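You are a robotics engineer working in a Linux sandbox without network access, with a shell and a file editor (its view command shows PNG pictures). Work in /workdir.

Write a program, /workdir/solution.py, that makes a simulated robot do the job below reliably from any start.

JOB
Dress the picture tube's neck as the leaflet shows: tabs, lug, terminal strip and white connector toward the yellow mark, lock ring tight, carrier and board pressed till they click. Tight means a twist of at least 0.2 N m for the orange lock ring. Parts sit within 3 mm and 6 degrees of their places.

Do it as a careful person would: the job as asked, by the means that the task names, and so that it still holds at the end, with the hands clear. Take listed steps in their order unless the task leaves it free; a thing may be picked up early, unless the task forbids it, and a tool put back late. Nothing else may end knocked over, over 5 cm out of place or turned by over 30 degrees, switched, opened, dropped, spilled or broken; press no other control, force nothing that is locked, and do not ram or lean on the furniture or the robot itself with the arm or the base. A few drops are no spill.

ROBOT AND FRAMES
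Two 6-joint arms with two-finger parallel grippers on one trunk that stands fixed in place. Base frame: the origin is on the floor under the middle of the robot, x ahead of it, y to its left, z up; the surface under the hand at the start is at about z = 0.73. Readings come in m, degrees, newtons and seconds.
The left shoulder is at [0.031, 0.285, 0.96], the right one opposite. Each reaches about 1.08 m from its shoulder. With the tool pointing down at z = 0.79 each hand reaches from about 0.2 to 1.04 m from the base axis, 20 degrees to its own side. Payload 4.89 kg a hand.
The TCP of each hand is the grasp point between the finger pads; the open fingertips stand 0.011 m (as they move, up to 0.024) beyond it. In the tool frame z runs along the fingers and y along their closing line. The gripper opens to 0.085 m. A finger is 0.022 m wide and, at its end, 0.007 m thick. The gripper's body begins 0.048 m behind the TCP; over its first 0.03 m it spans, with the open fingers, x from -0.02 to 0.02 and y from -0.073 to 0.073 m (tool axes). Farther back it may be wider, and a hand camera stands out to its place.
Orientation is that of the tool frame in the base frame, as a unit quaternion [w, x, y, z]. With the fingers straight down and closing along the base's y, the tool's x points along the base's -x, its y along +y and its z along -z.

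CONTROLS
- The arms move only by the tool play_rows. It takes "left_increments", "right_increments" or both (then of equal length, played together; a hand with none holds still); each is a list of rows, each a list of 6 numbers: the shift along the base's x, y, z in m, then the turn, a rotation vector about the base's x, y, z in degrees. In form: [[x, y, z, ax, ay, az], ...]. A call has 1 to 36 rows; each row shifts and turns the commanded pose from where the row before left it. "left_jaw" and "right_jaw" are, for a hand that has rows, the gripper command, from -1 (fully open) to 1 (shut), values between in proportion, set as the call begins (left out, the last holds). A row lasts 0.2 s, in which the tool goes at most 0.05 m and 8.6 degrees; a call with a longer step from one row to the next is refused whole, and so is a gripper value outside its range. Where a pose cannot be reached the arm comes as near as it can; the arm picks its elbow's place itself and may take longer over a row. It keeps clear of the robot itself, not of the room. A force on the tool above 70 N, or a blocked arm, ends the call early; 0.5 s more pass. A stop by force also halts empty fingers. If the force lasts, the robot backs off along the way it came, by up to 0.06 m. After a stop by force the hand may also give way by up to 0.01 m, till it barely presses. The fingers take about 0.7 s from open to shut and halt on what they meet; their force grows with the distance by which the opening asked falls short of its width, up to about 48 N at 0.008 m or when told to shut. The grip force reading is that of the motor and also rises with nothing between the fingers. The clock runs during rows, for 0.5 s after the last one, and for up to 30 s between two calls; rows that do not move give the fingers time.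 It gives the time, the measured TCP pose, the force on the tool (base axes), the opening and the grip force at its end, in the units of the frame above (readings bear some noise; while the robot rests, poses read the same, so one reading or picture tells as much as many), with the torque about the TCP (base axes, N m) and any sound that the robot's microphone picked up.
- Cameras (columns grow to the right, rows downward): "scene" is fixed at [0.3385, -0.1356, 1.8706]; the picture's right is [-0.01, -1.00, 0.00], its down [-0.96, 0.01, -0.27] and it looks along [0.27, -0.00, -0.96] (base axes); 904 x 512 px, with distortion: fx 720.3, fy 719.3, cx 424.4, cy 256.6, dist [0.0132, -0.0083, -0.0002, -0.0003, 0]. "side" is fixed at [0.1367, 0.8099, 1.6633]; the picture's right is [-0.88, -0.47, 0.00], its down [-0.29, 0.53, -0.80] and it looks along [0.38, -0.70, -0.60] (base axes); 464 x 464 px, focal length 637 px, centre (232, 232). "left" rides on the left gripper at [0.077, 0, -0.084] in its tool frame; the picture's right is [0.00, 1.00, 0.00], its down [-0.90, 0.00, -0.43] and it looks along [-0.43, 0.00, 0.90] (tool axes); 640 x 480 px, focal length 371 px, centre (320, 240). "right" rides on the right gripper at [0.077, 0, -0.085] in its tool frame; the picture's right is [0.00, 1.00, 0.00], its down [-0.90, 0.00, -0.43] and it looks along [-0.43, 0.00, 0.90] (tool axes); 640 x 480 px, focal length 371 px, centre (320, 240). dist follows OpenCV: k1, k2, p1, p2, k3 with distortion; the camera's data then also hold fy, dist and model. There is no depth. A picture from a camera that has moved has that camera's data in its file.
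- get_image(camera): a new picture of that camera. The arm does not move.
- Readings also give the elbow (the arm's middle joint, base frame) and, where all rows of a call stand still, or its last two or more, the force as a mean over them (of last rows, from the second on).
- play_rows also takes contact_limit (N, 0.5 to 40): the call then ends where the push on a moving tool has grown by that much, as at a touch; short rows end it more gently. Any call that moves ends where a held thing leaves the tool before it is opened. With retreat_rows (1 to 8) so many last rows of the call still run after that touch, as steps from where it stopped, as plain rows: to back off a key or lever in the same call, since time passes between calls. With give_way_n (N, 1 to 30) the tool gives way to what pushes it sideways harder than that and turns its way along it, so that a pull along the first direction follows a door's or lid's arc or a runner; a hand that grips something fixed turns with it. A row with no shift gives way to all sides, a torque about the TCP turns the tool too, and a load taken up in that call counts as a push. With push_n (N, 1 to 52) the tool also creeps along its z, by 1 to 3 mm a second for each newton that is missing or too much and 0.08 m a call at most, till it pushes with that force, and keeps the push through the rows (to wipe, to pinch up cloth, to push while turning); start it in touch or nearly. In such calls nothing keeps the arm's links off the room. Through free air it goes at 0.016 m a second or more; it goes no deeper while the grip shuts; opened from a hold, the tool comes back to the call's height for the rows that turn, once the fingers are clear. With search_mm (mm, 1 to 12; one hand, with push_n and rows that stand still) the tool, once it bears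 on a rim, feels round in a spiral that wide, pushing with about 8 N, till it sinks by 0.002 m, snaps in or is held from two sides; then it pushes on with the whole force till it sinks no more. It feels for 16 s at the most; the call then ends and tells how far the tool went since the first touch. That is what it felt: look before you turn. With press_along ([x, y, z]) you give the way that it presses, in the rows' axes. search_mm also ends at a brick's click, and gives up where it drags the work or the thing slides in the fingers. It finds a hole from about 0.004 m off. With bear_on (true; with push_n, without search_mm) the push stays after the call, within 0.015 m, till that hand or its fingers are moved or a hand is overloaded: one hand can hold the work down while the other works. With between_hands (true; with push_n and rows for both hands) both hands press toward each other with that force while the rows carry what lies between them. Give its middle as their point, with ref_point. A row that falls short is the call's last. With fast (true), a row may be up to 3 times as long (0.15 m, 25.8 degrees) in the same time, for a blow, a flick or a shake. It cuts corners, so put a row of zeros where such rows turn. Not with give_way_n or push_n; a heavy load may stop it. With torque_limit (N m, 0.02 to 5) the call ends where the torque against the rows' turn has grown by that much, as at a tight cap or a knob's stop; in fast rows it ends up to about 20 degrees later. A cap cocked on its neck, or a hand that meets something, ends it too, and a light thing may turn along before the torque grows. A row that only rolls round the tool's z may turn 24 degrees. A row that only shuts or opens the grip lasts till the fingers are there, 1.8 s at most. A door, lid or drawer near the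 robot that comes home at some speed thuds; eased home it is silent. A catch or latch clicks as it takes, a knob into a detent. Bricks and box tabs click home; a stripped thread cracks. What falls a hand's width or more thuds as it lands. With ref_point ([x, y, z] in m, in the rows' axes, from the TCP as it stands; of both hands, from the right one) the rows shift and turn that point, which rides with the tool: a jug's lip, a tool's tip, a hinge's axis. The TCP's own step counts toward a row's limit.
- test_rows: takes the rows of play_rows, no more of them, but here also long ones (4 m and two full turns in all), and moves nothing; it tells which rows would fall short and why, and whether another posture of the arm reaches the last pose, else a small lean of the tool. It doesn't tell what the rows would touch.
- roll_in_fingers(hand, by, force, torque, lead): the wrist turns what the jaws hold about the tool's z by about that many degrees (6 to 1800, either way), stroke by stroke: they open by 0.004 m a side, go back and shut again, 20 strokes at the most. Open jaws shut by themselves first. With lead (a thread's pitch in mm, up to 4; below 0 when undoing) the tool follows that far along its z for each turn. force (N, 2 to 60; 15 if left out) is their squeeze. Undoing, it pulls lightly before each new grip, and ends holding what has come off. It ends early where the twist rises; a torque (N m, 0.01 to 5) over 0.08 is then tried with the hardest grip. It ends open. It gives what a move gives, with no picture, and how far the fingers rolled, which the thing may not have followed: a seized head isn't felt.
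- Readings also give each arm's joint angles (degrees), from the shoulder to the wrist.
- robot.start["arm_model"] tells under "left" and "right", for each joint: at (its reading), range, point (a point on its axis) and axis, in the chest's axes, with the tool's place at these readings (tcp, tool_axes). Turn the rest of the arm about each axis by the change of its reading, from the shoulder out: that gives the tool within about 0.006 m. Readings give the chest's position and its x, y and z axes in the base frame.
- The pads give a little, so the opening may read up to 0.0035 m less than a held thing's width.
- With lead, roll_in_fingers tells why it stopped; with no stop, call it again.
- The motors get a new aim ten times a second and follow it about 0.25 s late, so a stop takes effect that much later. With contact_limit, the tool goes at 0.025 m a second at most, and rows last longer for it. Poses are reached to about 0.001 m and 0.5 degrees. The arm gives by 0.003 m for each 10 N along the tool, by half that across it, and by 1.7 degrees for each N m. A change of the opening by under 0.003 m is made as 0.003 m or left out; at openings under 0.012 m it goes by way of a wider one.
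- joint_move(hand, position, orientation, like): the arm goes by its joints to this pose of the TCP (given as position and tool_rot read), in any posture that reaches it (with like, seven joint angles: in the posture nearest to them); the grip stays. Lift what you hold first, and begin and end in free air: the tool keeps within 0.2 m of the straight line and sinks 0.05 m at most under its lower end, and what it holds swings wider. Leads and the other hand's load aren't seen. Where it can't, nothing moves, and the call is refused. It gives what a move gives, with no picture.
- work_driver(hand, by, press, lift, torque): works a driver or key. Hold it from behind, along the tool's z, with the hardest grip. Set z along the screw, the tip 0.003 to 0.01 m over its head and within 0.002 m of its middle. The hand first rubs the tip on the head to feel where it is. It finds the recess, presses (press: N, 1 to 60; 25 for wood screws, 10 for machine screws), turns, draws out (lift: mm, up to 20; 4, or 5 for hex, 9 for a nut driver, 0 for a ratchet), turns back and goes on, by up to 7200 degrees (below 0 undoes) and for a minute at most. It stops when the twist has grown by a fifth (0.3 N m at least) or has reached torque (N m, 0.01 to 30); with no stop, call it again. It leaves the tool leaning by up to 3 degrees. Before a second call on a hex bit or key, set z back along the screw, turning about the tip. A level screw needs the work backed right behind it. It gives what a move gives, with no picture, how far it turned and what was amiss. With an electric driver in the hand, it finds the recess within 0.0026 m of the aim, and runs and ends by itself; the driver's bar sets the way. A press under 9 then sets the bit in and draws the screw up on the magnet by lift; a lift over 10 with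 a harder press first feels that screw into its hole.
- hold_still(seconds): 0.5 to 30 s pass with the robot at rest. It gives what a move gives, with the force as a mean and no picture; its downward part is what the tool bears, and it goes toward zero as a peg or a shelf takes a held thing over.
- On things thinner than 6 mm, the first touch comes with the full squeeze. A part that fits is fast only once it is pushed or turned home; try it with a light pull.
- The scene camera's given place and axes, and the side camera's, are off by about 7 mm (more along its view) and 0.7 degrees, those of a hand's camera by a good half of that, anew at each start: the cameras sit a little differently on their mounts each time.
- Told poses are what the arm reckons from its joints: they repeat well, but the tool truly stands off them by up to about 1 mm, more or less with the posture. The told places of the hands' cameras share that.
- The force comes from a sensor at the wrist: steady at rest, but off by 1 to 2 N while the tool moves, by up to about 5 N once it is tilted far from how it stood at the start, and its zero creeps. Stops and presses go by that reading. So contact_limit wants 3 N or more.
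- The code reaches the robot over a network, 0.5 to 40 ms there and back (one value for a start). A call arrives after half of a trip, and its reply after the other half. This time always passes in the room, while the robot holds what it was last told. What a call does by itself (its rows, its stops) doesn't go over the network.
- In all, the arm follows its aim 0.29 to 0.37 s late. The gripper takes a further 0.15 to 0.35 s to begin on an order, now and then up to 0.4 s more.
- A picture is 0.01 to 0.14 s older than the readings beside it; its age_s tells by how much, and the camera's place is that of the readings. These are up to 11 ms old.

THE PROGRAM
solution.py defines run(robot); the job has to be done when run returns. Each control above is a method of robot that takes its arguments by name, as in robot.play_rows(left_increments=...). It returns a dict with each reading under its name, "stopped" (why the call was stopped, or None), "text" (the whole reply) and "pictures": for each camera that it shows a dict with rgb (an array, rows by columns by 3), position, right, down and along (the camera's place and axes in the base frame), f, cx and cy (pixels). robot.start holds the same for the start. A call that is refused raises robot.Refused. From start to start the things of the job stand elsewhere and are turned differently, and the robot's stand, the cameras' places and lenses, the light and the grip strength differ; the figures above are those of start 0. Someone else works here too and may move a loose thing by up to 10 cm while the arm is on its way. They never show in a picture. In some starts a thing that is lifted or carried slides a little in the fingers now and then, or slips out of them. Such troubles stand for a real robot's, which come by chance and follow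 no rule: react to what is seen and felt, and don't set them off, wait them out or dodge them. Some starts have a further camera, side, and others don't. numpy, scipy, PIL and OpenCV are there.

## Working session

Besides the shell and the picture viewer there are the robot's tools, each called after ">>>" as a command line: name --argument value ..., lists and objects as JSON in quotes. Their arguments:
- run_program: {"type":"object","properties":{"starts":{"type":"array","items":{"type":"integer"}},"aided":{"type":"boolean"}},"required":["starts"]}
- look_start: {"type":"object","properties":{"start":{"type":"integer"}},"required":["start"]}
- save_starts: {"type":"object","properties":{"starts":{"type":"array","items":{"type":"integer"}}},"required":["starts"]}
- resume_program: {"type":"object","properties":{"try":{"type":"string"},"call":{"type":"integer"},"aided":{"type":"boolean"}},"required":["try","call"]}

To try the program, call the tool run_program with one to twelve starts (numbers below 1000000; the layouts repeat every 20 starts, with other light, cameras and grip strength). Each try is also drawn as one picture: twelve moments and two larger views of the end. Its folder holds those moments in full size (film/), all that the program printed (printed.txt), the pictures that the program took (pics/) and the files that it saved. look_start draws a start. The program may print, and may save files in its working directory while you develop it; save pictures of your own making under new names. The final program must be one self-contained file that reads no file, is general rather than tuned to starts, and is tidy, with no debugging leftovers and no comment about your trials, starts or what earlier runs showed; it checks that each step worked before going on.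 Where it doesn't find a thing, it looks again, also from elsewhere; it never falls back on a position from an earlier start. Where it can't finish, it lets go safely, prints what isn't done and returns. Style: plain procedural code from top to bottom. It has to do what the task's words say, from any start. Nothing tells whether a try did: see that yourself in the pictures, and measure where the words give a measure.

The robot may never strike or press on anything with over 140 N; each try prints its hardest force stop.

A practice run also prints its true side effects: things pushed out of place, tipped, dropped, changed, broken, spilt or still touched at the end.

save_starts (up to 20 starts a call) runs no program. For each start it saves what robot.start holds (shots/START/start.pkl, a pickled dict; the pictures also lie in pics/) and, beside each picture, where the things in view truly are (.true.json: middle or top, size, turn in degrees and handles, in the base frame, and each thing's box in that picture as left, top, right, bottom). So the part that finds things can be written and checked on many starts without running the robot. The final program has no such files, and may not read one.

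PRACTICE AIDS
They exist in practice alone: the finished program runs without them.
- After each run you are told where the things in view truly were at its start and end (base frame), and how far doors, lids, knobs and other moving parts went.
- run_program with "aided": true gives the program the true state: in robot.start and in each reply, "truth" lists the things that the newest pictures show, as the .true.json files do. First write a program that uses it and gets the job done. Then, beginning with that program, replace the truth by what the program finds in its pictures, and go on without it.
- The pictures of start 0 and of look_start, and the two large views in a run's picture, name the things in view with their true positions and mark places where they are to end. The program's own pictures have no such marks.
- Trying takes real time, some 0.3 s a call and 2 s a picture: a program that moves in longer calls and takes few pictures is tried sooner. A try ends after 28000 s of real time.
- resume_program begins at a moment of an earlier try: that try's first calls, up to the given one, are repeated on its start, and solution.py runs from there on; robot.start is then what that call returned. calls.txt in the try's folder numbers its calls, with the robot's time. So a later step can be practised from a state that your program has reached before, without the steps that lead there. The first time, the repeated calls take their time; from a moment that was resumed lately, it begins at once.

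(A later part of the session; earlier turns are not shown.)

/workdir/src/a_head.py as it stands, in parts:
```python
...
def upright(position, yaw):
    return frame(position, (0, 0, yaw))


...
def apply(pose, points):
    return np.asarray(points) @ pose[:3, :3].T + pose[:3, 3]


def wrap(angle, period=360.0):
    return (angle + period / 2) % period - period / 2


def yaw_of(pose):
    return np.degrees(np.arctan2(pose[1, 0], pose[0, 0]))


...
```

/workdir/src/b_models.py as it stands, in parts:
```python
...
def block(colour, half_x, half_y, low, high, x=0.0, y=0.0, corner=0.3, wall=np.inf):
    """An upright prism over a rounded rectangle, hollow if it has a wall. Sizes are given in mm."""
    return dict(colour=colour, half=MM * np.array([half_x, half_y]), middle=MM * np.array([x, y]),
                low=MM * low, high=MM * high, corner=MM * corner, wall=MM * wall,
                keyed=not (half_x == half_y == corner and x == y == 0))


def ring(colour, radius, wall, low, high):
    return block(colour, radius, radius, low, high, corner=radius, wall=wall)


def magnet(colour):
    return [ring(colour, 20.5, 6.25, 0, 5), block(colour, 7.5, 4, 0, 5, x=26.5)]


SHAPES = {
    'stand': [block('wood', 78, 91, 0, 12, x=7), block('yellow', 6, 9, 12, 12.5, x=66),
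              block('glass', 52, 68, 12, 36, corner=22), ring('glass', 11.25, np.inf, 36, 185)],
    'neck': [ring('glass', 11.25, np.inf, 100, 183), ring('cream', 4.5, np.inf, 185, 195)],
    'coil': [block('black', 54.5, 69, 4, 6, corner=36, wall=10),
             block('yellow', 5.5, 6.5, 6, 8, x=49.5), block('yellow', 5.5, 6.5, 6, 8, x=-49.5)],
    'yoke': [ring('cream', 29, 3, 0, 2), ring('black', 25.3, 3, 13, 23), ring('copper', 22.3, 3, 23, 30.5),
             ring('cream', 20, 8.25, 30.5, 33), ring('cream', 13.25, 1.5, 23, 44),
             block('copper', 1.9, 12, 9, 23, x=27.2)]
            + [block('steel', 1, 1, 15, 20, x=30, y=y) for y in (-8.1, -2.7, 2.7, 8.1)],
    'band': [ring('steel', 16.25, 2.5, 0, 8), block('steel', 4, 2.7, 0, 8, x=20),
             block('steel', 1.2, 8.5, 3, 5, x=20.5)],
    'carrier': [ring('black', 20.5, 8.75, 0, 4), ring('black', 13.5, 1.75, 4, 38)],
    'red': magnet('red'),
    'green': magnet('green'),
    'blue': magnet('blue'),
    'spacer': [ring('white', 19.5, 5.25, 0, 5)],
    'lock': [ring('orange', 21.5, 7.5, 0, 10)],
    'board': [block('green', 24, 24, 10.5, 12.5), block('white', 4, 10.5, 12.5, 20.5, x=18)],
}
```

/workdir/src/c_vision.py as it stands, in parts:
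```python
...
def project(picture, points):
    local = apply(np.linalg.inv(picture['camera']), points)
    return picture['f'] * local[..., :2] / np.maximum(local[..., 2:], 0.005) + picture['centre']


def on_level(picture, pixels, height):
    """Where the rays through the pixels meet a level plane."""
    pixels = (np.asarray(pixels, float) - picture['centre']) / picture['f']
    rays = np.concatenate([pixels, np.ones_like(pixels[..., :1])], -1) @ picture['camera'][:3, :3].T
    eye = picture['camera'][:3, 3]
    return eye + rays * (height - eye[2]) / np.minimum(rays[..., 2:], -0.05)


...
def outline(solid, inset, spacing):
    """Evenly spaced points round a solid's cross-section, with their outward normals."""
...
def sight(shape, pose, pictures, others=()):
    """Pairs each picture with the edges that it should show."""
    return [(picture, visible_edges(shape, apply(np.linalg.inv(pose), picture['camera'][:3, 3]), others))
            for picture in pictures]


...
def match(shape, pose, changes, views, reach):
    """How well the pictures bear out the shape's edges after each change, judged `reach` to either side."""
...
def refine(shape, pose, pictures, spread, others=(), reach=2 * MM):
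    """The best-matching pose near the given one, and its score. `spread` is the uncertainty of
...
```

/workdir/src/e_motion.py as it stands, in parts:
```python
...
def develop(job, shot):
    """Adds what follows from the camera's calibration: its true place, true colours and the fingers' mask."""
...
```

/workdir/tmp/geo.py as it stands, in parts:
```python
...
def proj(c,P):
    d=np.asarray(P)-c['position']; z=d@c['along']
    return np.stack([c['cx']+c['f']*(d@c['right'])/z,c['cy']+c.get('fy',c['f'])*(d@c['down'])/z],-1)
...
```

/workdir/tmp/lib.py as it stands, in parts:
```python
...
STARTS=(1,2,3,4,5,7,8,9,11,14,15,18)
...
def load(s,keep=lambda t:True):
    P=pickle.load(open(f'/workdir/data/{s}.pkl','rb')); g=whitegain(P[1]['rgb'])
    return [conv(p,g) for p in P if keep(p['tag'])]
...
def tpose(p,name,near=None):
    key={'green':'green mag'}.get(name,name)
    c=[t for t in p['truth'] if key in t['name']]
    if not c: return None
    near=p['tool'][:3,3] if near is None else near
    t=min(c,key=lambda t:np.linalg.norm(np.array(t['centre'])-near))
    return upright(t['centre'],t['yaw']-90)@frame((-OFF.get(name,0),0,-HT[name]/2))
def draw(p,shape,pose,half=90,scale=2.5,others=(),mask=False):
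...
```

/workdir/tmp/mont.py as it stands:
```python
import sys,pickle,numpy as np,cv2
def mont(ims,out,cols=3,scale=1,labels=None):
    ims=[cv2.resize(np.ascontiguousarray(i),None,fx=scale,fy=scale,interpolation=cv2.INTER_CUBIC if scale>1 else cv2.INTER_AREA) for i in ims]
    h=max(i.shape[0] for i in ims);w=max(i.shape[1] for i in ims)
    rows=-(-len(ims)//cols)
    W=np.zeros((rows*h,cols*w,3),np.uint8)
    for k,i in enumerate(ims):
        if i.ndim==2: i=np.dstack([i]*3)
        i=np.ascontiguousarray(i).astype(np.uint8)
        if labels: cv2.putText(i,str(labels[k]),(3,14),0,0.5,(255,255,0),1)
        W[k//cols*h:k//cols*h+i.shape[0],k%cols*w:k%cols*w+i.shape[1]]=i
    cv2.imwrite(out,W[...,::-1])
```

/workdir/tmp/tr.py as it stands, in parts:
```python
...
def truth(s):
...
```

>>> run_program --starts '[9,0,2]' --aided true

```text
start 9: the program ran to its end; ended at 232 s after 112 calls; force stops 0; side effects: none; picture: runs/015_start9/film.png
truly, at the start (base frame, m): black degaussing coil middle [0.854, -0.43, 0.742], turned -153.0 degrees; copper deflection yoke middle [0.76, 0.005, 0.752], turned -20.0 degrees; steel clamp band middle [0.596, 0.03, 0.756], turned -130.0 degrees; red magnet ring middle [0.677, -0.322, 0.754], turned -40.0 degrees; white spacer ring middle [0.599, 0.103, 0.754], turned -90.0 degrees; green magnet ring middle [0.675, 0.024, 0.754], turned -65.0 degrees; white spacer ring middle [0.681, -0.393, 0.754], turned -90.0 degrees; blue magnet ring middle [0.594, -0.313, 0.754], turned -125.0 degrees; black ring carrier middle [0.681, 0.103, 0.771], turned 90.0 degrees; orange lock ring middle [0.599, -0.393, 0.757], turned 90.0 degrees; green neck board middle [0.565, -0.045, 0.74], turned -69.0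 degrees
truly, at the end (base frame, m): black degaussing coil middle [0.854, -0.43, 0.742], turned -153.0 degrees; copper deflection yoke middle [0.76, 0.005, 0.752], turned -20.0 degrees; steel clamp band middle [0.596, 0.03, 0.756], turned -130.0 degrees; red magnet ring middle [0.677, -0.322, 0.754], turned -40.0 degrees; white spacer ring middle [0.599, 0.103, 0.754], turned -90.0 degrees; green magnet ring middle [0.675, 0.024, 0.754], turned -65.0 degrees; white spacer ring middle [0.681, -0.393, 0.754], turned -90.0 degrees; blue magnet ring middle [0.594, -0.313, 0.754], turned -125.0 degrees; black ring carrier middle [0.681, 0.103, 0.771], turned 90.0 degrees; orange lock ring middle [0.599, -0.393, 0.757], turned 90.0 degrees; green neck board middle [0.565, -0.045, 0.74], turned -69.0 degrees; picture tube leaflet middle [0.894, -0.1, 0.863], turned -90.0 degrees; folded teal t-shirt middle [0.533, 0.383, 0.759], turned -89.0 degrees; folded teal t-shirt middle [0.541, 0.386, 0.739], turned -91.0 degrees
 row is in reach': '', 'pictures': {}}
{'stopped': None, 'text': 'right hand would fall short: row 1 (row 1: joint 3 at its end (1 is at the shoulder); short by 0.23 m and 0.0 degrees; no clear posture reaches the last pose from here)', 'right hand would fall short': 'row 1 (row 1: joint 3 at its end (1 is at the shoulder); short by 0.23 m and 0.0 degrees; no clear posture reaches the last pose from here)', 'pictures': {}}
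True {'right': (array([[ 9.99989641e-01,  2.84239679e-03,  3.55517092e-03,
        -9.81843105e-05],
       [-2.86721562e-03,  9.99971420e-01,  6.99554625e-03,
         8.09777130e-04],
       [-3.53518520e-03, -7.00566722e-03,  9.99969211e-01,
        -3.26578698e-03],
       [ 0.00000000e+00,  0.00000000e+00,  0.00000000e+00,
         1.00000000e+00]]), array([0.96422764, 0.98833333, 1.05141844]))}
   >> 108 ['the right forearm leant on something, up to 77 N', 'stopped in row 25 (right hand): the arm was blocked (forearm on something outside); the commanded po']
                                                                                                                                                                                                                                                                                                                                                                                                                                                                                                                                                                                                                                                                                                                                                                                                                                                                                                                                                                                                                                                                                                                                                                                                                                                                                                                                                                                                                                                                                                                                                            .

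start 0: the program ran to its end; ended at 230 s after 112 calls; force stops 0; side effects: none; picture: runs/015_start0/film.png
truly, at the start (base frame, m): black degaussing coil middle [0.83, -0.429, 0.741], turned -110.0 degrees; copper deflection yoke middle [0.76, 0.005, 0.752], turned -20.0 degrees; steel clamp band middle [0.596, 0.03, 0.756], turned -130.0 degrees; red magnet ring middle [0.677, -0.322, 0.754], turned -40.0 degrees; white spacer ring middle [0.599, 0.103, 0.754], turned -90.0 degrees; green magnet ring middle [0.675, 0.024, 0.754], turned -65.0 degrees; white spacer ring middle [0.681, -0.393, 0.754], turned -90.0 degrees; blue magnet ring middle [0.594, -0.313, 0.754], turned -125.0 degrees; black ring carrier middle [0.681, 0.103, 0.771], turned 90.0 degrees; orange lock ring middle [0.599, -0.393, 0.757], turned 90.0 degrees; green neck board middle [0.565, 0.158, 0.74], turned -90.0 degrees
truly, at the end (base frame, m): black degaussing coil middle [0.83, -0.429, 0.741], turned -110.0 degrees; copper deflection yoke middle [0.76, 0.005, 0.752], turned -20.0 degrees; steel clamp band middle [0.596, 0.03, 0.756], turned -130.0 degrees; red magnet ring middle [0.677, -0.322, 0.754], turned -40.0 degrees; white spacer ring middle [0.599, 0.103, 0.754], turned -90.0 degrees; green magnet ring middle [0.675, 0.024, 0.754], turned -65.0 degrees; white spacer ring middle [0.681, -0.393, 0.754], turned -90.0 degrees; blue magnet ring middle [0.594, -0.313, 0.754], turned -125.0 degrees; black ring carrier middle [0.681, 0.103, 0.771], turned 90.0 degrees; orange lock ring middle [0.599, -0.393, 0.757], turned 90.0 degrees; green neck board middle [0.565, 0.158, 0.74], turned -90.0 degrees; picture tube leaflet middle [0.894, -0.1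, 0.863], turned -90.0 degrees; folded teal t-shirt middle [0.533, 0.383, 0.759], turned -89.0 degrees; folded teal t-shirt middle [0.541, 0.386, 0.739], turned -91.0 degrees
ery row is in reach': '', 'pictures': {}}
{'stopped': None, 'text': 'right hand would fall short: row 1 (row 1: joint 3 at its end (1 is at the shoulder); short by 0.229 m and 0.0 degrees; no clear posture reaches the last pose from here)', 'right hand would fall short': 'row 1 (row 1: joint 3 at its end (1 is at the shoulder); short by 0.229 m and 0.0 degrees; no clear posture reaches the last pose from here)', 'pictures': {}}
True {'right': (array([[ 9.99993485e-01,  3.60613890e-03,  1.60093975e-04,
         4.14380616e-04],
       [-3.60610666e-03,  9.99993478e-01, -2.01224262e-04,
        -2.20538134e-03],
       [-1.60818573e-04,  2.00645635e-04,  9.99999967e-01,
         2.75857138e-03],
       [ 0.00000000e+00,  0.00000000e+00,  0.00000000e+00,
         1.00000000e+00]]), array([1.00724638, 0.97338936, 1.020558  ]))}
   >> 108 ['the right forearm leant on something, up to 62 N', 'stopped in row 24 (right hand): the arm was blocked; the commanded pose is now the measured one']
                                                                                                                                                                                                                                                                                                                                                                                                                                                                                                                                                                                                                                                                                                                                                                                                                                                                                                                                                                                                                                                                                                                                                                                                                                                                           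                                                                                                                                                                                                                                                                                 .

start 2: the program ran to its end; ended at 236 s after 112 calls; force stops 0; side effects: none; picture: runs/015_start2/film.png
truly, at the start (base frame, m): black degaussing coil middle [0.846, -0.478, 0.741], turned -60.0 degrees; copper deflection yoke middle [0.76, 0.005, 0.752], turned -20.0 degrees; steel clamp band middle [0.596, 0.03, 0.756], turned -130.0 degrees; red magnet ring middle [0.677, -0.322, 0.754], turned -40.0 degrees; white spacer ring middle [0.599, 0.103, 0.754], turned -90.0 degrees; green magnet ring middle [0.674, 0.024, 0.754], turned -69.0 degrees; white spacer ring middle [0.681, -0.393, 0.754], turned -90.0 degrees; blue magnet ring middle [0.594, -0.313, 0.754], turned -125.0 degrees; black ring carrier middle [0.681, 0.103, 0.771], turned 90.0 degrees; orange lock ring middle [0.599, -0.393, 0.757], turned 90.0 degrees; green neck board middle [0.648, 0.169, 0.74], turned 86.0 degrees; folded teal t-shirt middle [0.533, 0.383, 0.759], turned -89.0 degrees; folded teal t-shirt middle [0.541, 0.386, 0.739], turned -91.0 degrees
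truly, at the end (base frame, m): black degaussing coil middle [0.846, -0.478, 0.741], turned -60.0 degrees; copper deflection yoke middle [0.76, 0.005, 0.752], turned -20.0 degrees; steel clamp band middle [0.596, 0.03, 0.756], turned -130.0 degrees; red magnet ring middle [0.677, -0.322, 0.754], turned -40.0 degrees; white spacer ring middle [0.599, 0.103, 0.754], turned -90.0 degrees; green magnet ring middle [0.674, 0.024, 0.754], turned -69.0 degrees; white spacer ring middle [0.681, -0.393, 0.754], turned -90.0 degrees; blue magnet ring middle [0.594, -0.313, 0.754], turned -125.0 degrees; black ring carrier middle [0.681, 0.103, 0.771], turned 90.0 degrees; orange lock ring middle [0.599, -0.393, 0.757], turned 90.0 degrees; green neck board middle [0.648, 0.169, 0.74], turned 86.0 degrees; picture tube leaflet middle [0.894, -0.1, 0.863], turned -90.0 degrees; folded teal t-shirt middle [0.533, 0.383, 0.759], turned -89.0 degrees; folded teal t-shirt middle [0.541, 0.386, 0.739], turned -91.0 degrees
ow is in reach': '', 'pictures': {}}
{'stopped': None, 'text': 'right hand would fall short: row 1 (row 1: joint 3 at its end (1 is at the shoulder); short by 0.222 m and 0.0 degrees; no clear posture reaches the last pose from here)', 'right hand would fall short': 'row 1 (row 1: joint 3 at its end (1 is at the shoulder); short by 0.222 m and 0.0 degrees; no clear posture reaches the last pose from here)', 'pictures': {}}
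True {'right': (array([[ 9.99999973e-01, -1.28302895e-04, -1.96064359e-04,
         9.74189520e-04],
       [ 1.28269787e-04,  9.99999978e-01, -1.68863844e-04,
         2.57007683e-03],
       [ 1.96086020e-04,  1.68838691e-04,  9.99999967e-01,
         3.65682177e-03],
       [ 0.00000000e+00,  0.00000000e+00,  0.00000000e+00,
         1.00000000e+00]]), array([0.93030303, 0.98397436, 1.10035842]))}
   >> 108 ['the right forearm leant on something, up to 73 N', 'stopped in row 25 (right hand): the arm was blocked (forearm on something outside); the commanded po']
                                                                                                                                                                                                                                                                                                                                                                                                                                                                                                                                                                                                                                                                                                                                                                                                                                                                                                                                                                                                                                                                                                                                                                                                                                                                                                                                                                                                                                                                                                                                                            .
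```

```bash
cd /workdir && cat >> tmp/lib.py <<'E'
def loadrun(name,keep=lambda t:True):
    S,job=pickle.load(open(f'/workdir/runs/{name}/pics.pkl','rb')); out=[]
    for s in S:
        if not keep(s['tag']): continue
        s['raw']=cv2.imdecode(s['raw'],1); job['hand']=s['hand']; out.append(develop(job,s))
    return out,job
E
cat > /tmp/v.py <<'E'
exec(open('/workdir/tmp/lib.py').read())
P,j=loadrun('015_start9')
mont([p['raw'] for p in P[:6]+P[-5:-3]+P[-1:]],'tmp/a.png',3,.9)
E
python /tmp/v.py
```

```text
(no output)
```

View /workdir/tmp/a.png

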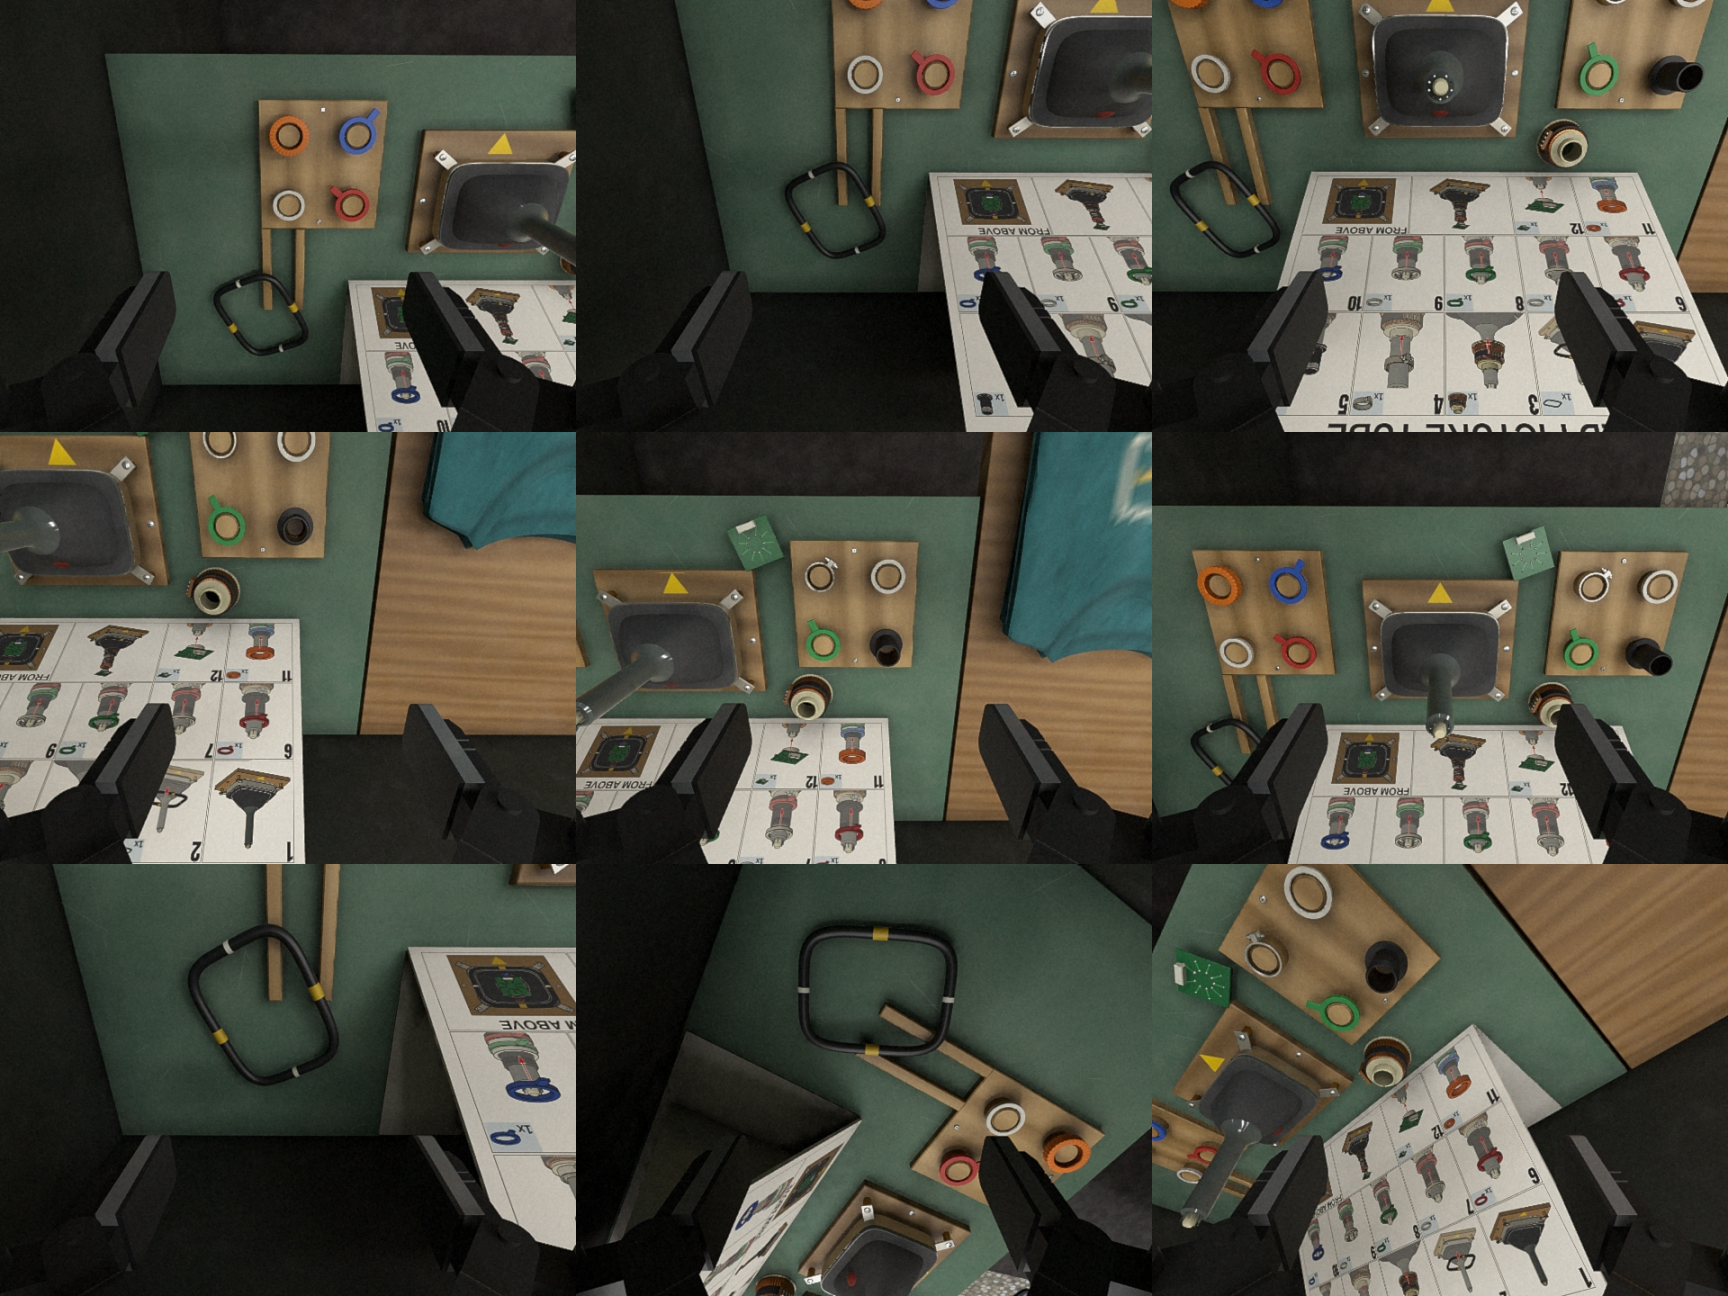

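```bash
cd /workdir && cat > /tmp/v.py <<'E'
exec(open('/workdir/tmp/lib.py').read())
P,j=loadrun('015_start9')
Q=P[:6]+P[-5:-3]+P[-1:]
def px(u,v): return Q[v//432*3+u//576],np.array([u%576,v%432])/.9
for u,v in [(930,172),(1312,172),(1621,172),(299,619),(918,291),(106,54),(160,384),(979,496),(358,734),(124,1135),(407,947),(381,1135)]:
    p,x=px(u,v); print((u,v),on_level(p,x,.73).round(4))
for u,v,y in [(968,430,-.31),(500,1180,-.31),(303,862,.11),(1560,1200,.11),(1596,1290,.11),(1281,270,-.31),(1192,430,-.31)]:
    p,x=px(u,v); e=p['camera'][:3,3]; d=on_level(p,x,.73)-e; print((e+d*(y-e[1])/d[1]).round(4))
from geo import *
import pickle
S=pickle.load(open('/workdir/shots/9/start.pkl','rb'))['pictures']
ims=[]
for c in S:
    im=S[c]['rgb'].copy()
    for x in (.91,.93,.95):
        for y in (-.31,.11): cv2.circle(im,tuple(proj({k:np.array(v) for k,v in S[c].items()},np.array([x,y,.9955])).astype(int)),2,(255,0,0),-1)
    ims.append(im)
mont(ims,'tmp/a.png',2,.9)
E
python /tmp/v.py
cat > tmp/dims.py <<'E'
exec(open('/workdir/tmp/lib.py').read())
R=[loadrun(f'015_start{s}')[0] for s in (9,0,2)]
I=np.inf
M={
'yoke':(lambda a:[ring('cream',a[0],3,0,a[1]),ring('copper',a[15],3,a[1],a[16]),ring('black',a[2],3,a[3],a[4]),ring('copper',a[5],3,a[4],a[6]),ring('cream',a[7],a[7]-13,a[6],a[8]),ring('cream',a[9],a[10],a[11],44),block('copper',a[17],a[18],a[12],a[13],x=a[14])]+[block('steel',a[22],1,a[20],a[21],x=a[19],y=y*a[23]) for y in (-3,-1,1,3)],[29,2,25.3,13,23,22.3,30.5,20,33,13.25,1.5,23,12,25,27.2,27,4,1.9,12,30,17,22,1,2.7]),
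'band':(lambda a:[ring('steel',a[0],a[1],a[2],8),block('steel',a[3],a[4],a[2],a[10],x=a[5]),block('steel',a[6],a[7],a[9]-1,a[9],x=a[8])],[16.25,2.5,6,4,2.7,20,1.2,8.5,20.5,5,8]),
'carrier':(lambda a:[ring('black',a[0],a[0]-13,0,a[1]),ring('black',a[2],a[3],a[1],a[4])],[20.5,4,13.5,1.75,38]),
'red':(lambda a:[ring('red',a[0],a[1],a[2],5-a[2]),block('red',a[3],a[4],a[6],a[7],x=a[5])],[20.5,6.25,0,7,4,27,0,5]),
'spacer':(lambda a:[ring('white',a[0],a[1],a[2],5-a[2])],[19.5,5.25,0]),
'lock':(lambda a:[ring('orange',a[0],a[1],a[2],10-a[2])],[21.5,7.5,0]),
'board':(lambda a:[block('green',a[0],a[0],a[1],12.5),block('white',a[2],a[3],12.5,a[4],x=a[5])],[24,10.5,4,10,20.5,18]),
'coil':(lambda a:[block('black',a[0],a[1],4,6,corner=a[2],wall=a[3])]+[block('yellow',a[4],a[5],a[6],a[6]+2,x=k*a[7]) for k in (1,-1)],[54.5,69,36,10,5.5,6.5,6,49.5]),
'neck':(lambda a:[ring('glass',a[0],I,100,a[1]),ring('cream',a[2],I,a[3],a[4]),ring('cream',a[5],I,a[4],192)],[11.25,180,5,182,189,3.6]),
'stand':(lambda a:[block('wood',a[0],a[1],0,12,x=a[2]),block('glass',a[3],a[4],a[7],a[5],corner=a[6]),ring('glass',11.25,I,36,185)],[78,91,7,52,68,36,22,20]),
}
for n in sys.argv[1:] or M:
    f,a=M[n]; a=np.array(a,float); sets=[]
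    for P in R:
        if n in('neck','stand'): ps=P[9:12] if n=='neck' else P[5:12]; T=upright((.68,-.145,.73),180)
        else: ps=[p for p in P if p['tag'].startswith(n)]; T=tpose(ps[0],n)
        sets.append([ps,T,T])
    for step in (1,1,.5,.5,.25,.25,.12,.12):
        for S in sets: S[1],sc=refine(f(a),S[1],S[0],[.001,.001,.001]+[3*(n=='coil')]*2+[0 if n=='yoke' and step>.3 else 1],reach=.002 if n=='coil' else .0005)
        def sco(a):
            sh=f(a); t=0
            for ps,F,_ in sets:
                v=sight(sh,F,ps); t+=match(sh,F,np.zeros((1,6)),v,step*.0004)[0]
            return t/3
        b=sco(a)
        for i in range(len(a)):
            for d in (step,-step,2*step,-2*step):
                c=a.copy(); c[i]+=d
                if c[i]<0 or abs(c[i]-M[n][1][i])>4: continue
                s=sco(c)
                if s>b: a,b=c,s
    print(n,a.round(1).tolist(),round(b,3))
    for ps,F,T in sets: print('   ',((F[:3,3]-T[:3,3])*1000).round(2),round(wrap(yaw_of(F)-yaw_of(T)),1),end='')
    print()
    cv2.imwrite(f'/tmp/d_{n}.png',draw(sets[0][0][2],f(a),sets[0][1],*((200,1.2) if n in('stand',) else (120,2) if n=='coil' else (70,3.43))))
mont([cv2.imread(f'/tmp/d_{n}.png') for n in M if n not in('spacer','lock')],'/workdir/tmp/b.png',4)
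E
time python tmp/dims.py
```

```text
(930, 172) [ 0.7998 -0.3085  0.73  ]
(1312, 172) [ 0.8009 -0.313   0.73  ]
(1621, 172) [0.8    0.0909 0.73  ]
(299, 619) [0.8012 0.109  0.73  ]
(918, 291) [ 0.9934 -0.3099  0.73  ]
(106, 54) [ 0.516 -0.594  0.73 ]
(160, 384) [ 0.9948 -0.5997  0.73  ]
(979, 496) [0.5162 0.2026 0.73  ]
(358, 734) [0.996 0.206 0.73 ]
(124, 1135) [ 0.9955 -0.5951  0.73  ]
(407, 947) [ 0.7986 -0.3097  0.73  ]
(381, 1135) [ 0.9943 -0.3075  0.73  ]
[ 0.9364 -0.31    0.9784]
[ 0.8877 -0.31    0.9153]
[0.9881 0.11   0.9354]
[0.8912 0.11   0.9152]
[0.9073 0.11   0.98  ]
[ 0.8631 -0.31    0.8614]
[ 0.8865 -0.31    1.0103]
yoke [29.0, 2.8, 25.0, 12.6, 23.0, 22.6, 30.9, 21.0, 33.6, 13.2, 2.0, 24.2, 11.5, 28.8, 27.2, 26.9, 4.0, 2.0, 10.9, 27.0, 17.0, 22.0, 1.0, 2.7] 0.605
    [ 0.38 -0.53  1.47] -0.1    [-0.06  0.36  1.66] -0.1    [0.01 0.38 0.53] 0.1
band [16.4, 2.4, 7.6, 4.0, 2.8, 19.4, 1.1, 8.1, 20.3, 5.9, 7.1] 0.765
    [ 0.94 -0.99 -0.09] 0.7    [-0.03 -0.3  -0.04] 0.2    [ 0.22 -0.41 -0.63] -0.0
carrier [19.9, 1.1, 13.1, 1.9, 37.5] 0.569
    [ 0.72 -0.55  1.1 ] 7.1    [-0.21  0.39  1.25] 0.2    [0.15 0.2  0.42] -2.7
red [20.5, 6.2, 2.6, 7.0, 3.8, 26.8, 2.1, 3.9] 0.754
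    [ 0.17 -0.84  0.89] -0.2    [-0.21  0.53  0.93] 0.2    [-0.22  0.34  0.33] 0.2
spacer [19.0, 4.4, 0.5] 0.733
    [ 0.52 -0.36  1.61] 3.5    [-0.33  0.5   1.58] 0.6    [0.05 0.45 0.83] 1.5
lock [21.5, 7.4, 0.5] 0.637
    [ 0.33 -0.78  1.14] -1.6    [-0.1   0.37  0.8 ] -9.5    [0.07 0.25 0.43] -3.8
board [24.1, 12.6, 3.5, 10.0, 19.8, 18.7] 0.665
    [ 0.37 -0.9   1.52] -0.1    [-0.6  -0.14  1.53] 0.4    [0.31 0.42 0.71] -0.1
coil [53.9, 68.3, 32.6, 9.6, 4.9, 6.0, 6.0, 49.2] 0.638
    [-0.31 -1.21  0.08] -0.5    [-0.34  0.73  0.4 ] 0.4    [-0.33  0.79  0.38] -0.1
neck [11.2, 179.9, 5.1, 183.2, 189.8, 3.7] 0.532
    [ 0.47 -0.49  0.34] 1.1    [ 0.19  0.49 -0.14] 6.6    [ 0.17  0.35 -0.22] -2.8
stand [78.4, 91.4, 7.0, 52.8, 68.6, 39.7, 25.9, 24.0] 0.587
    [ 0.47 -1.33  0.61] -0.1    [-0.11  0.35  0.06] -0.0    [ 0.04  0.26 -0.04] 0.0
real	2m20.915s
user	2m20.957s
sys	0m1.196s
```

View /workdir/tmp/a.png

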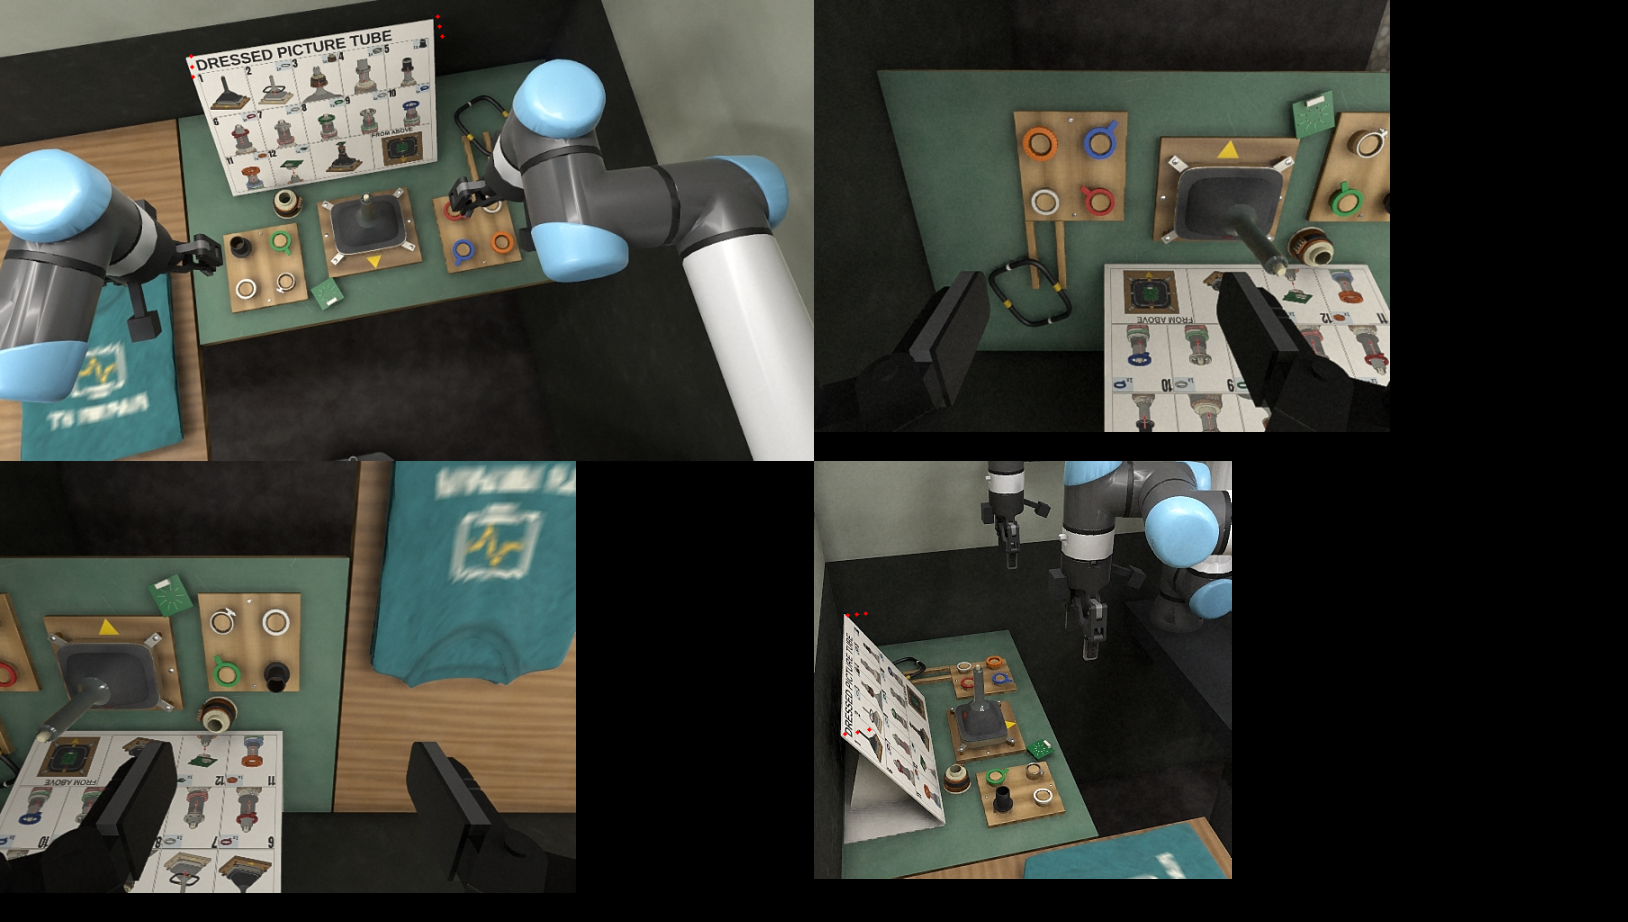

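View /workdir/tmp/b.png

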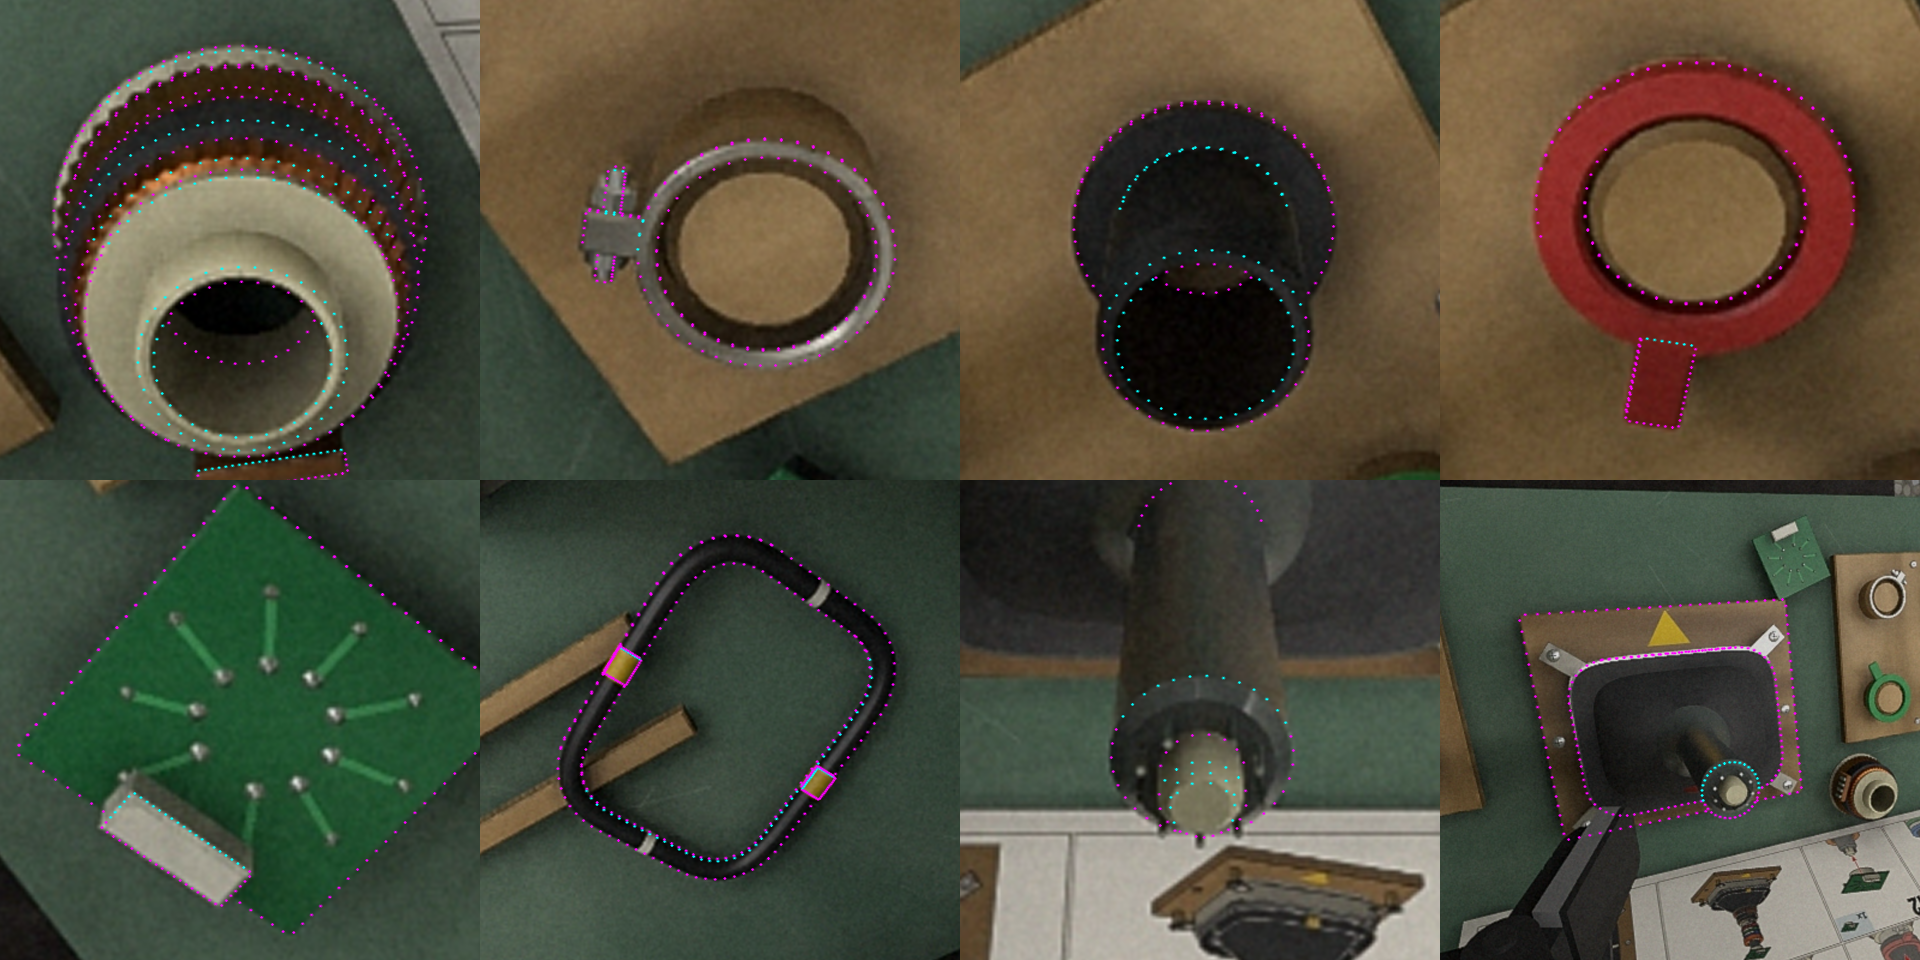

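```bash
cd /workdir && python - <<'E'
s=open('/workdir/src/b_models.py').read()
i=s.index('def magnet')
s=s[:i]+'''def magnet(colour):
    return [ring(colour, 20.4, 6.1, 0.7, 4.3), block(colour, 7, 3.8, 1, 4, x=26.8)]


SHAPES = {
    'stand': [block('wood', 78.4, 91.4, 0, 12, x=7), block('glass', 52.8, 68.6, 24, 40, corner=26),
              ring('glass', 11.25, np.inf, 40, 180)],
    'neck': [ring('glass', 11.25, np.inf, 100, 180), ring('cream', 5.1, np.inf, 183.2, 189.8),
             ring('cream', 3.7, np.inf, 189.8, 192)],
    'coil': [block('black', 54, 68.4, 4.5, 5.5, corner=32.6, wall=9.8),
             block('yellow', 4.9, 6, 6, 7, x=49.2), block('yellow', 4.9, 6, 6, 7, x=-49.2)],
    'yoke': [ring('cream', 21, 8, 31.5, 34.2), ring('cream', 13.25, 1.8, 27, 44.3), ring('cream', 29, 3, 0.5, 3.3),
             ring('black', 25, 3, 13, 23.5), ring('copper', 22.6, 3, 23.5, 31.5),
             block('copper', 2, 11, 12, 29.3, x=27.2)],
    'band': [ring('steel', 16.4, 2.4, 7, 7.6), block('steel', 4, 2.8, 6.3, 6.9, x=19.4),
             block('steel', 1.1, 8.1, 4.6, 5.4, x=20.3)],
    'carrier': [ring('black', 19.9, 6.9, 0.3, 2), ring('black', 13.2, 1.9, 2, 37.7)],
    'red': magnet('red'),
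    'green': magnet('green'),
    'blue': magnet('blue'),
    'spacer': [ring('white', 19, 4.5, 1, 4.8)],
    'lock': [ring('orange', 21.5, 7.4, 0.6, 9.6)],
    'board': [block('green', 24, 24, 11.8, 12.8), block('white', 3.5, 10, 12.8, 20.2, x=18.7)],
}

'''
open('/workdir/src/b_models.py','w').write(s)
E
cat > /tmp/v.py <<'E'
exec(open('/workdir/tmp/lib.py').read())
from collections import defaultdict
from tr import truth
C=defaultdict(list)
def circ(r,z,a0=0,a1=360): a=np.radians(np.linspace(a0,a1,24)); return np.c_[r*np.cos(a),r*np.sin(a),z+0*a]/1000
PT=dict(red=circ(17.5,4.5),green=circ(17.5,4.5),blue=circ(17.5,4.5),spacer=circ(17,5),lock=circ(18,9.6),band=circ(15.2,7.6),yoke=circ(17.5,34.2),carrier=circ(17,2),board=circ(16,12.8,50,310))
def add(k,p,W):
    uv=project(p,W).round().astype(int); ok=(uv>2).all(1)&(uv<[637,477]).all(1); uv=uv[ok]
    uv=uv[p['free'][uv[:,1],uv[:,0]]]
    if len(uv): C[k].append(cv2.cvtColor(p['rgb'][uv[:,1],uv[:,0]][None],cv2.COLOR_RGB2HSV)[0])
for s in STARTS:
    ax=np.r_[np.array(truth(s)['orange lock ring']['centre'][:2])+[.081,.248],.73]
    for i,p in enumerate(load(s,lambda t:t.split()[-1] in('cal','tube','above','turned','over'))):
        t=p['tag'].split()
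        if t[0] in('cal','tube'):
            add('spigot',p,ax+circ(2,192)); add('mark',p,ax+circ(4,12)+[-.067,0,0]); add('wood',p,ax+circ(4,12)+[-.075,-.04,0]);add('wood2',p,ax+circ(6,8)+[-.04,-.21,0]); add('rail',p,ax+circ(1,12)+[.05,-.222,0])
            add('mat',p,ax+circ(10,0)+[-.13,-.12,0]);add('mat2',p,ax+circ(10,0)+[0,-.43,0]); add('glass',p,ax+circ(42,50))
            if i<3:
                for n in PT:
                    T=tpose(p,n)
                    if T is not None: add(n+' far',p,apply(T,PT[n]))
        elif t[0]=='coil':
            T,_=refine(SHAPES['coil'],tpose(p,'coil'),[p],[.001,.001,.001,4,4,1]); add('coil',p,apply(T,np.c_[outline(SHAPES['coil'][0],.005,.003)[0],np.full(96,.005)])); add('tape',p,apply(T,circ(2,6)+[.049,0,0]))
        else:
            n=t[0]; T=tpose(p,n); k=' over' if t[-1]=='over' else ' near'
            if T is None: continue
            T,_=refine(SHAPES[n],T,[p],[.0005,.0005,0,0,0,.5],reach=.0005)
            add(n+k,p,apply(T,PT[n]))
            if n=='yoke': add('strip'+k,p,apply(T,circ(1,29.3)*[1,8,1]+[.0272,0,0]))
            if n=='board': add('conn'+k,p,apply(T,circ(2,20)*[1,3,1]+[.0187,0,0]))
            if n=='band': add('lug'+k,p,apply(T,circ(1.5,6.9)+[.0194,0,0]))
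for k in sorted(C):
    a=np.concatenate(C[k]); 
    if k.startswith('red'): a[:,0]=wrap(a[:,0])
    q=np.percentile(a,[4,50,96],axis=0); print('%-13s H %4d %4d %4d  S %.2f %.2f %.2f  V %.2f %.2f %.2f'%(k,*q.T.ravel()))
E
python /tmp/v.py
```

```text
band far      H   14   37  313  S 0.01 0.06 0.21  V 0.36 0.65 0.91
band near     H   37   50   63  S 0.03 0.10 0.16  V 0.33 0.44 0.72
band over     H   46   58   76  S 0.05 0.10 0.17  V 0.18 0.34 0.49
blue far      H  222  223  225  S 0.53 0.63 0.72  V 0.58 0.69 0.82
blue near     H  221  222  223  S 0.70 0.74 0.76  V 0.45 0.58 0.68
blue over     H  220  222  223  S 0.65 0.73 0.78  V 0.18 0.44 0.69
board far     H  138  141  146  S 0.25 0.49 0.65  V 0.40 0.48 0.61
board near    H  137  140  147  S 0.21 0.60 0.68  V 0.23 0.32 0.51
board over    H  126  140  144  S 0.26 0.58 0.71  V 0.16 0.28 0.56
carrier far   H   17   65  327  S 0.01 0.06 0.65  V 0.06 0.15 0.23
carrier near  H   21  171  271  S 0.02 0.10 0.82  V 0.01 0.10 0.17
carrier over  H   74  213  278  S 0.02 0.08 0.21  V 0.03 0.11 0.19
coil          H   46  203  253  S 0.02 0.08 0.77  V 0.05 0.12 0.59
conn near     H   57   76  102  S 0.02 0.03 0.07  V 0.54 0.64 0.80
conn over     H   51   88  116  S 0.01 0.03 0.07  V 0.34 0.67 0.81
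glass         H    9  210  276  S 0.02 0.06 0.26  V 0.13 0.21 0.34
green far     H  131  135  137  S 0.49 0.53 0.56  V 0.50 0.56 0.63
green near    H  133  135  137  S 0.57 0.61 0.63  V 0.33 0.43 0.53
green over    H  128  135  138  S 0.56 0.63 0.68  V 0.15 0.34 0.54
lock far      H   23   25   27  S 0.66 0.78 0.86  V 0.64 0.75 0.86
lock near     H   24   25   26  S 0.78 0.82 0.87  V 0.50 0.64 0.74
lock over     H   23   25   26  S 0.74 0.81 0.88  V 0.18 0.44 0.76
lug near      H   42   59   71  S 0.04 0.08 0.12  V 0.35 0.45 0.53
lug over      H   42   56   71  S 0.04 0.06 0.08  V 0.42 0.48 0.56
mark          H   48   49   51  S 0.70 0.79 0.89  V 0.69 0.80 0.95
mat           H  137  143  148  S 0.19 0.21 0.24  V 0.32 0.41 0.49
mat2          H  140  146  152  S 0.19 0.22 0.25  V 0.25 0.30 0.36
rail          H   34   37  148  S 0.20 0.42 0.46  V 0.29 0.37 0.45
red far       H    0    1    3  S 0.58 0.65 0.71  V 0.54 0.63 0.72
red near      H    0    1    3  S 0.60 0.67 0.74  V 0.36 0.51 0.64
red over      H    0    2    6  S 0.66 0.70 0.77  V 0.14 0.37 0.62
spacer far    H   28   73  252  S 0.00 0.01 0.04  V 0.64 0.79 0.91
spacer near   H   42   78  142  S 0.01 0.02 0.05  V 0.45 0.63 0.77
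spacer over   H   41   76  157  S 0.01 0.04 0.12  V 0.15 0.43 0.72
spigot        H   50   54   60  S 0.11 0.14 0.19  V 0.48 0.72 0.88
strip near    H   24   26   28  S 0.45 0.56 0.62  V 0.33 0.41 0.47
strip over    H   24   26   27  S 0.49 0.55 0.59  V 0.48 0.52 0.58
tape          H   46   47   49  S 0.66 0.84 0.91  V 0.39 0.58 0.73
wood          H   29   32   34  S 0.30 0.39 0.45  V 0.37 0.46 0.61
wood2         H   33   35   37  S 0.37 0.46 0.49  V 0.42 0.54 0.64
yoke far      H   48   53   58  S 0.12 0.15 0.22  V 0.38 0.68 0.80
yoke near     H   49   53   58  S 0.12 0.16 0.23  V 0.33 0.57 0.73
yoke over     H   48   52   58  S 0.14 0.16 0.40  V 0.12 0.54 0.72
```

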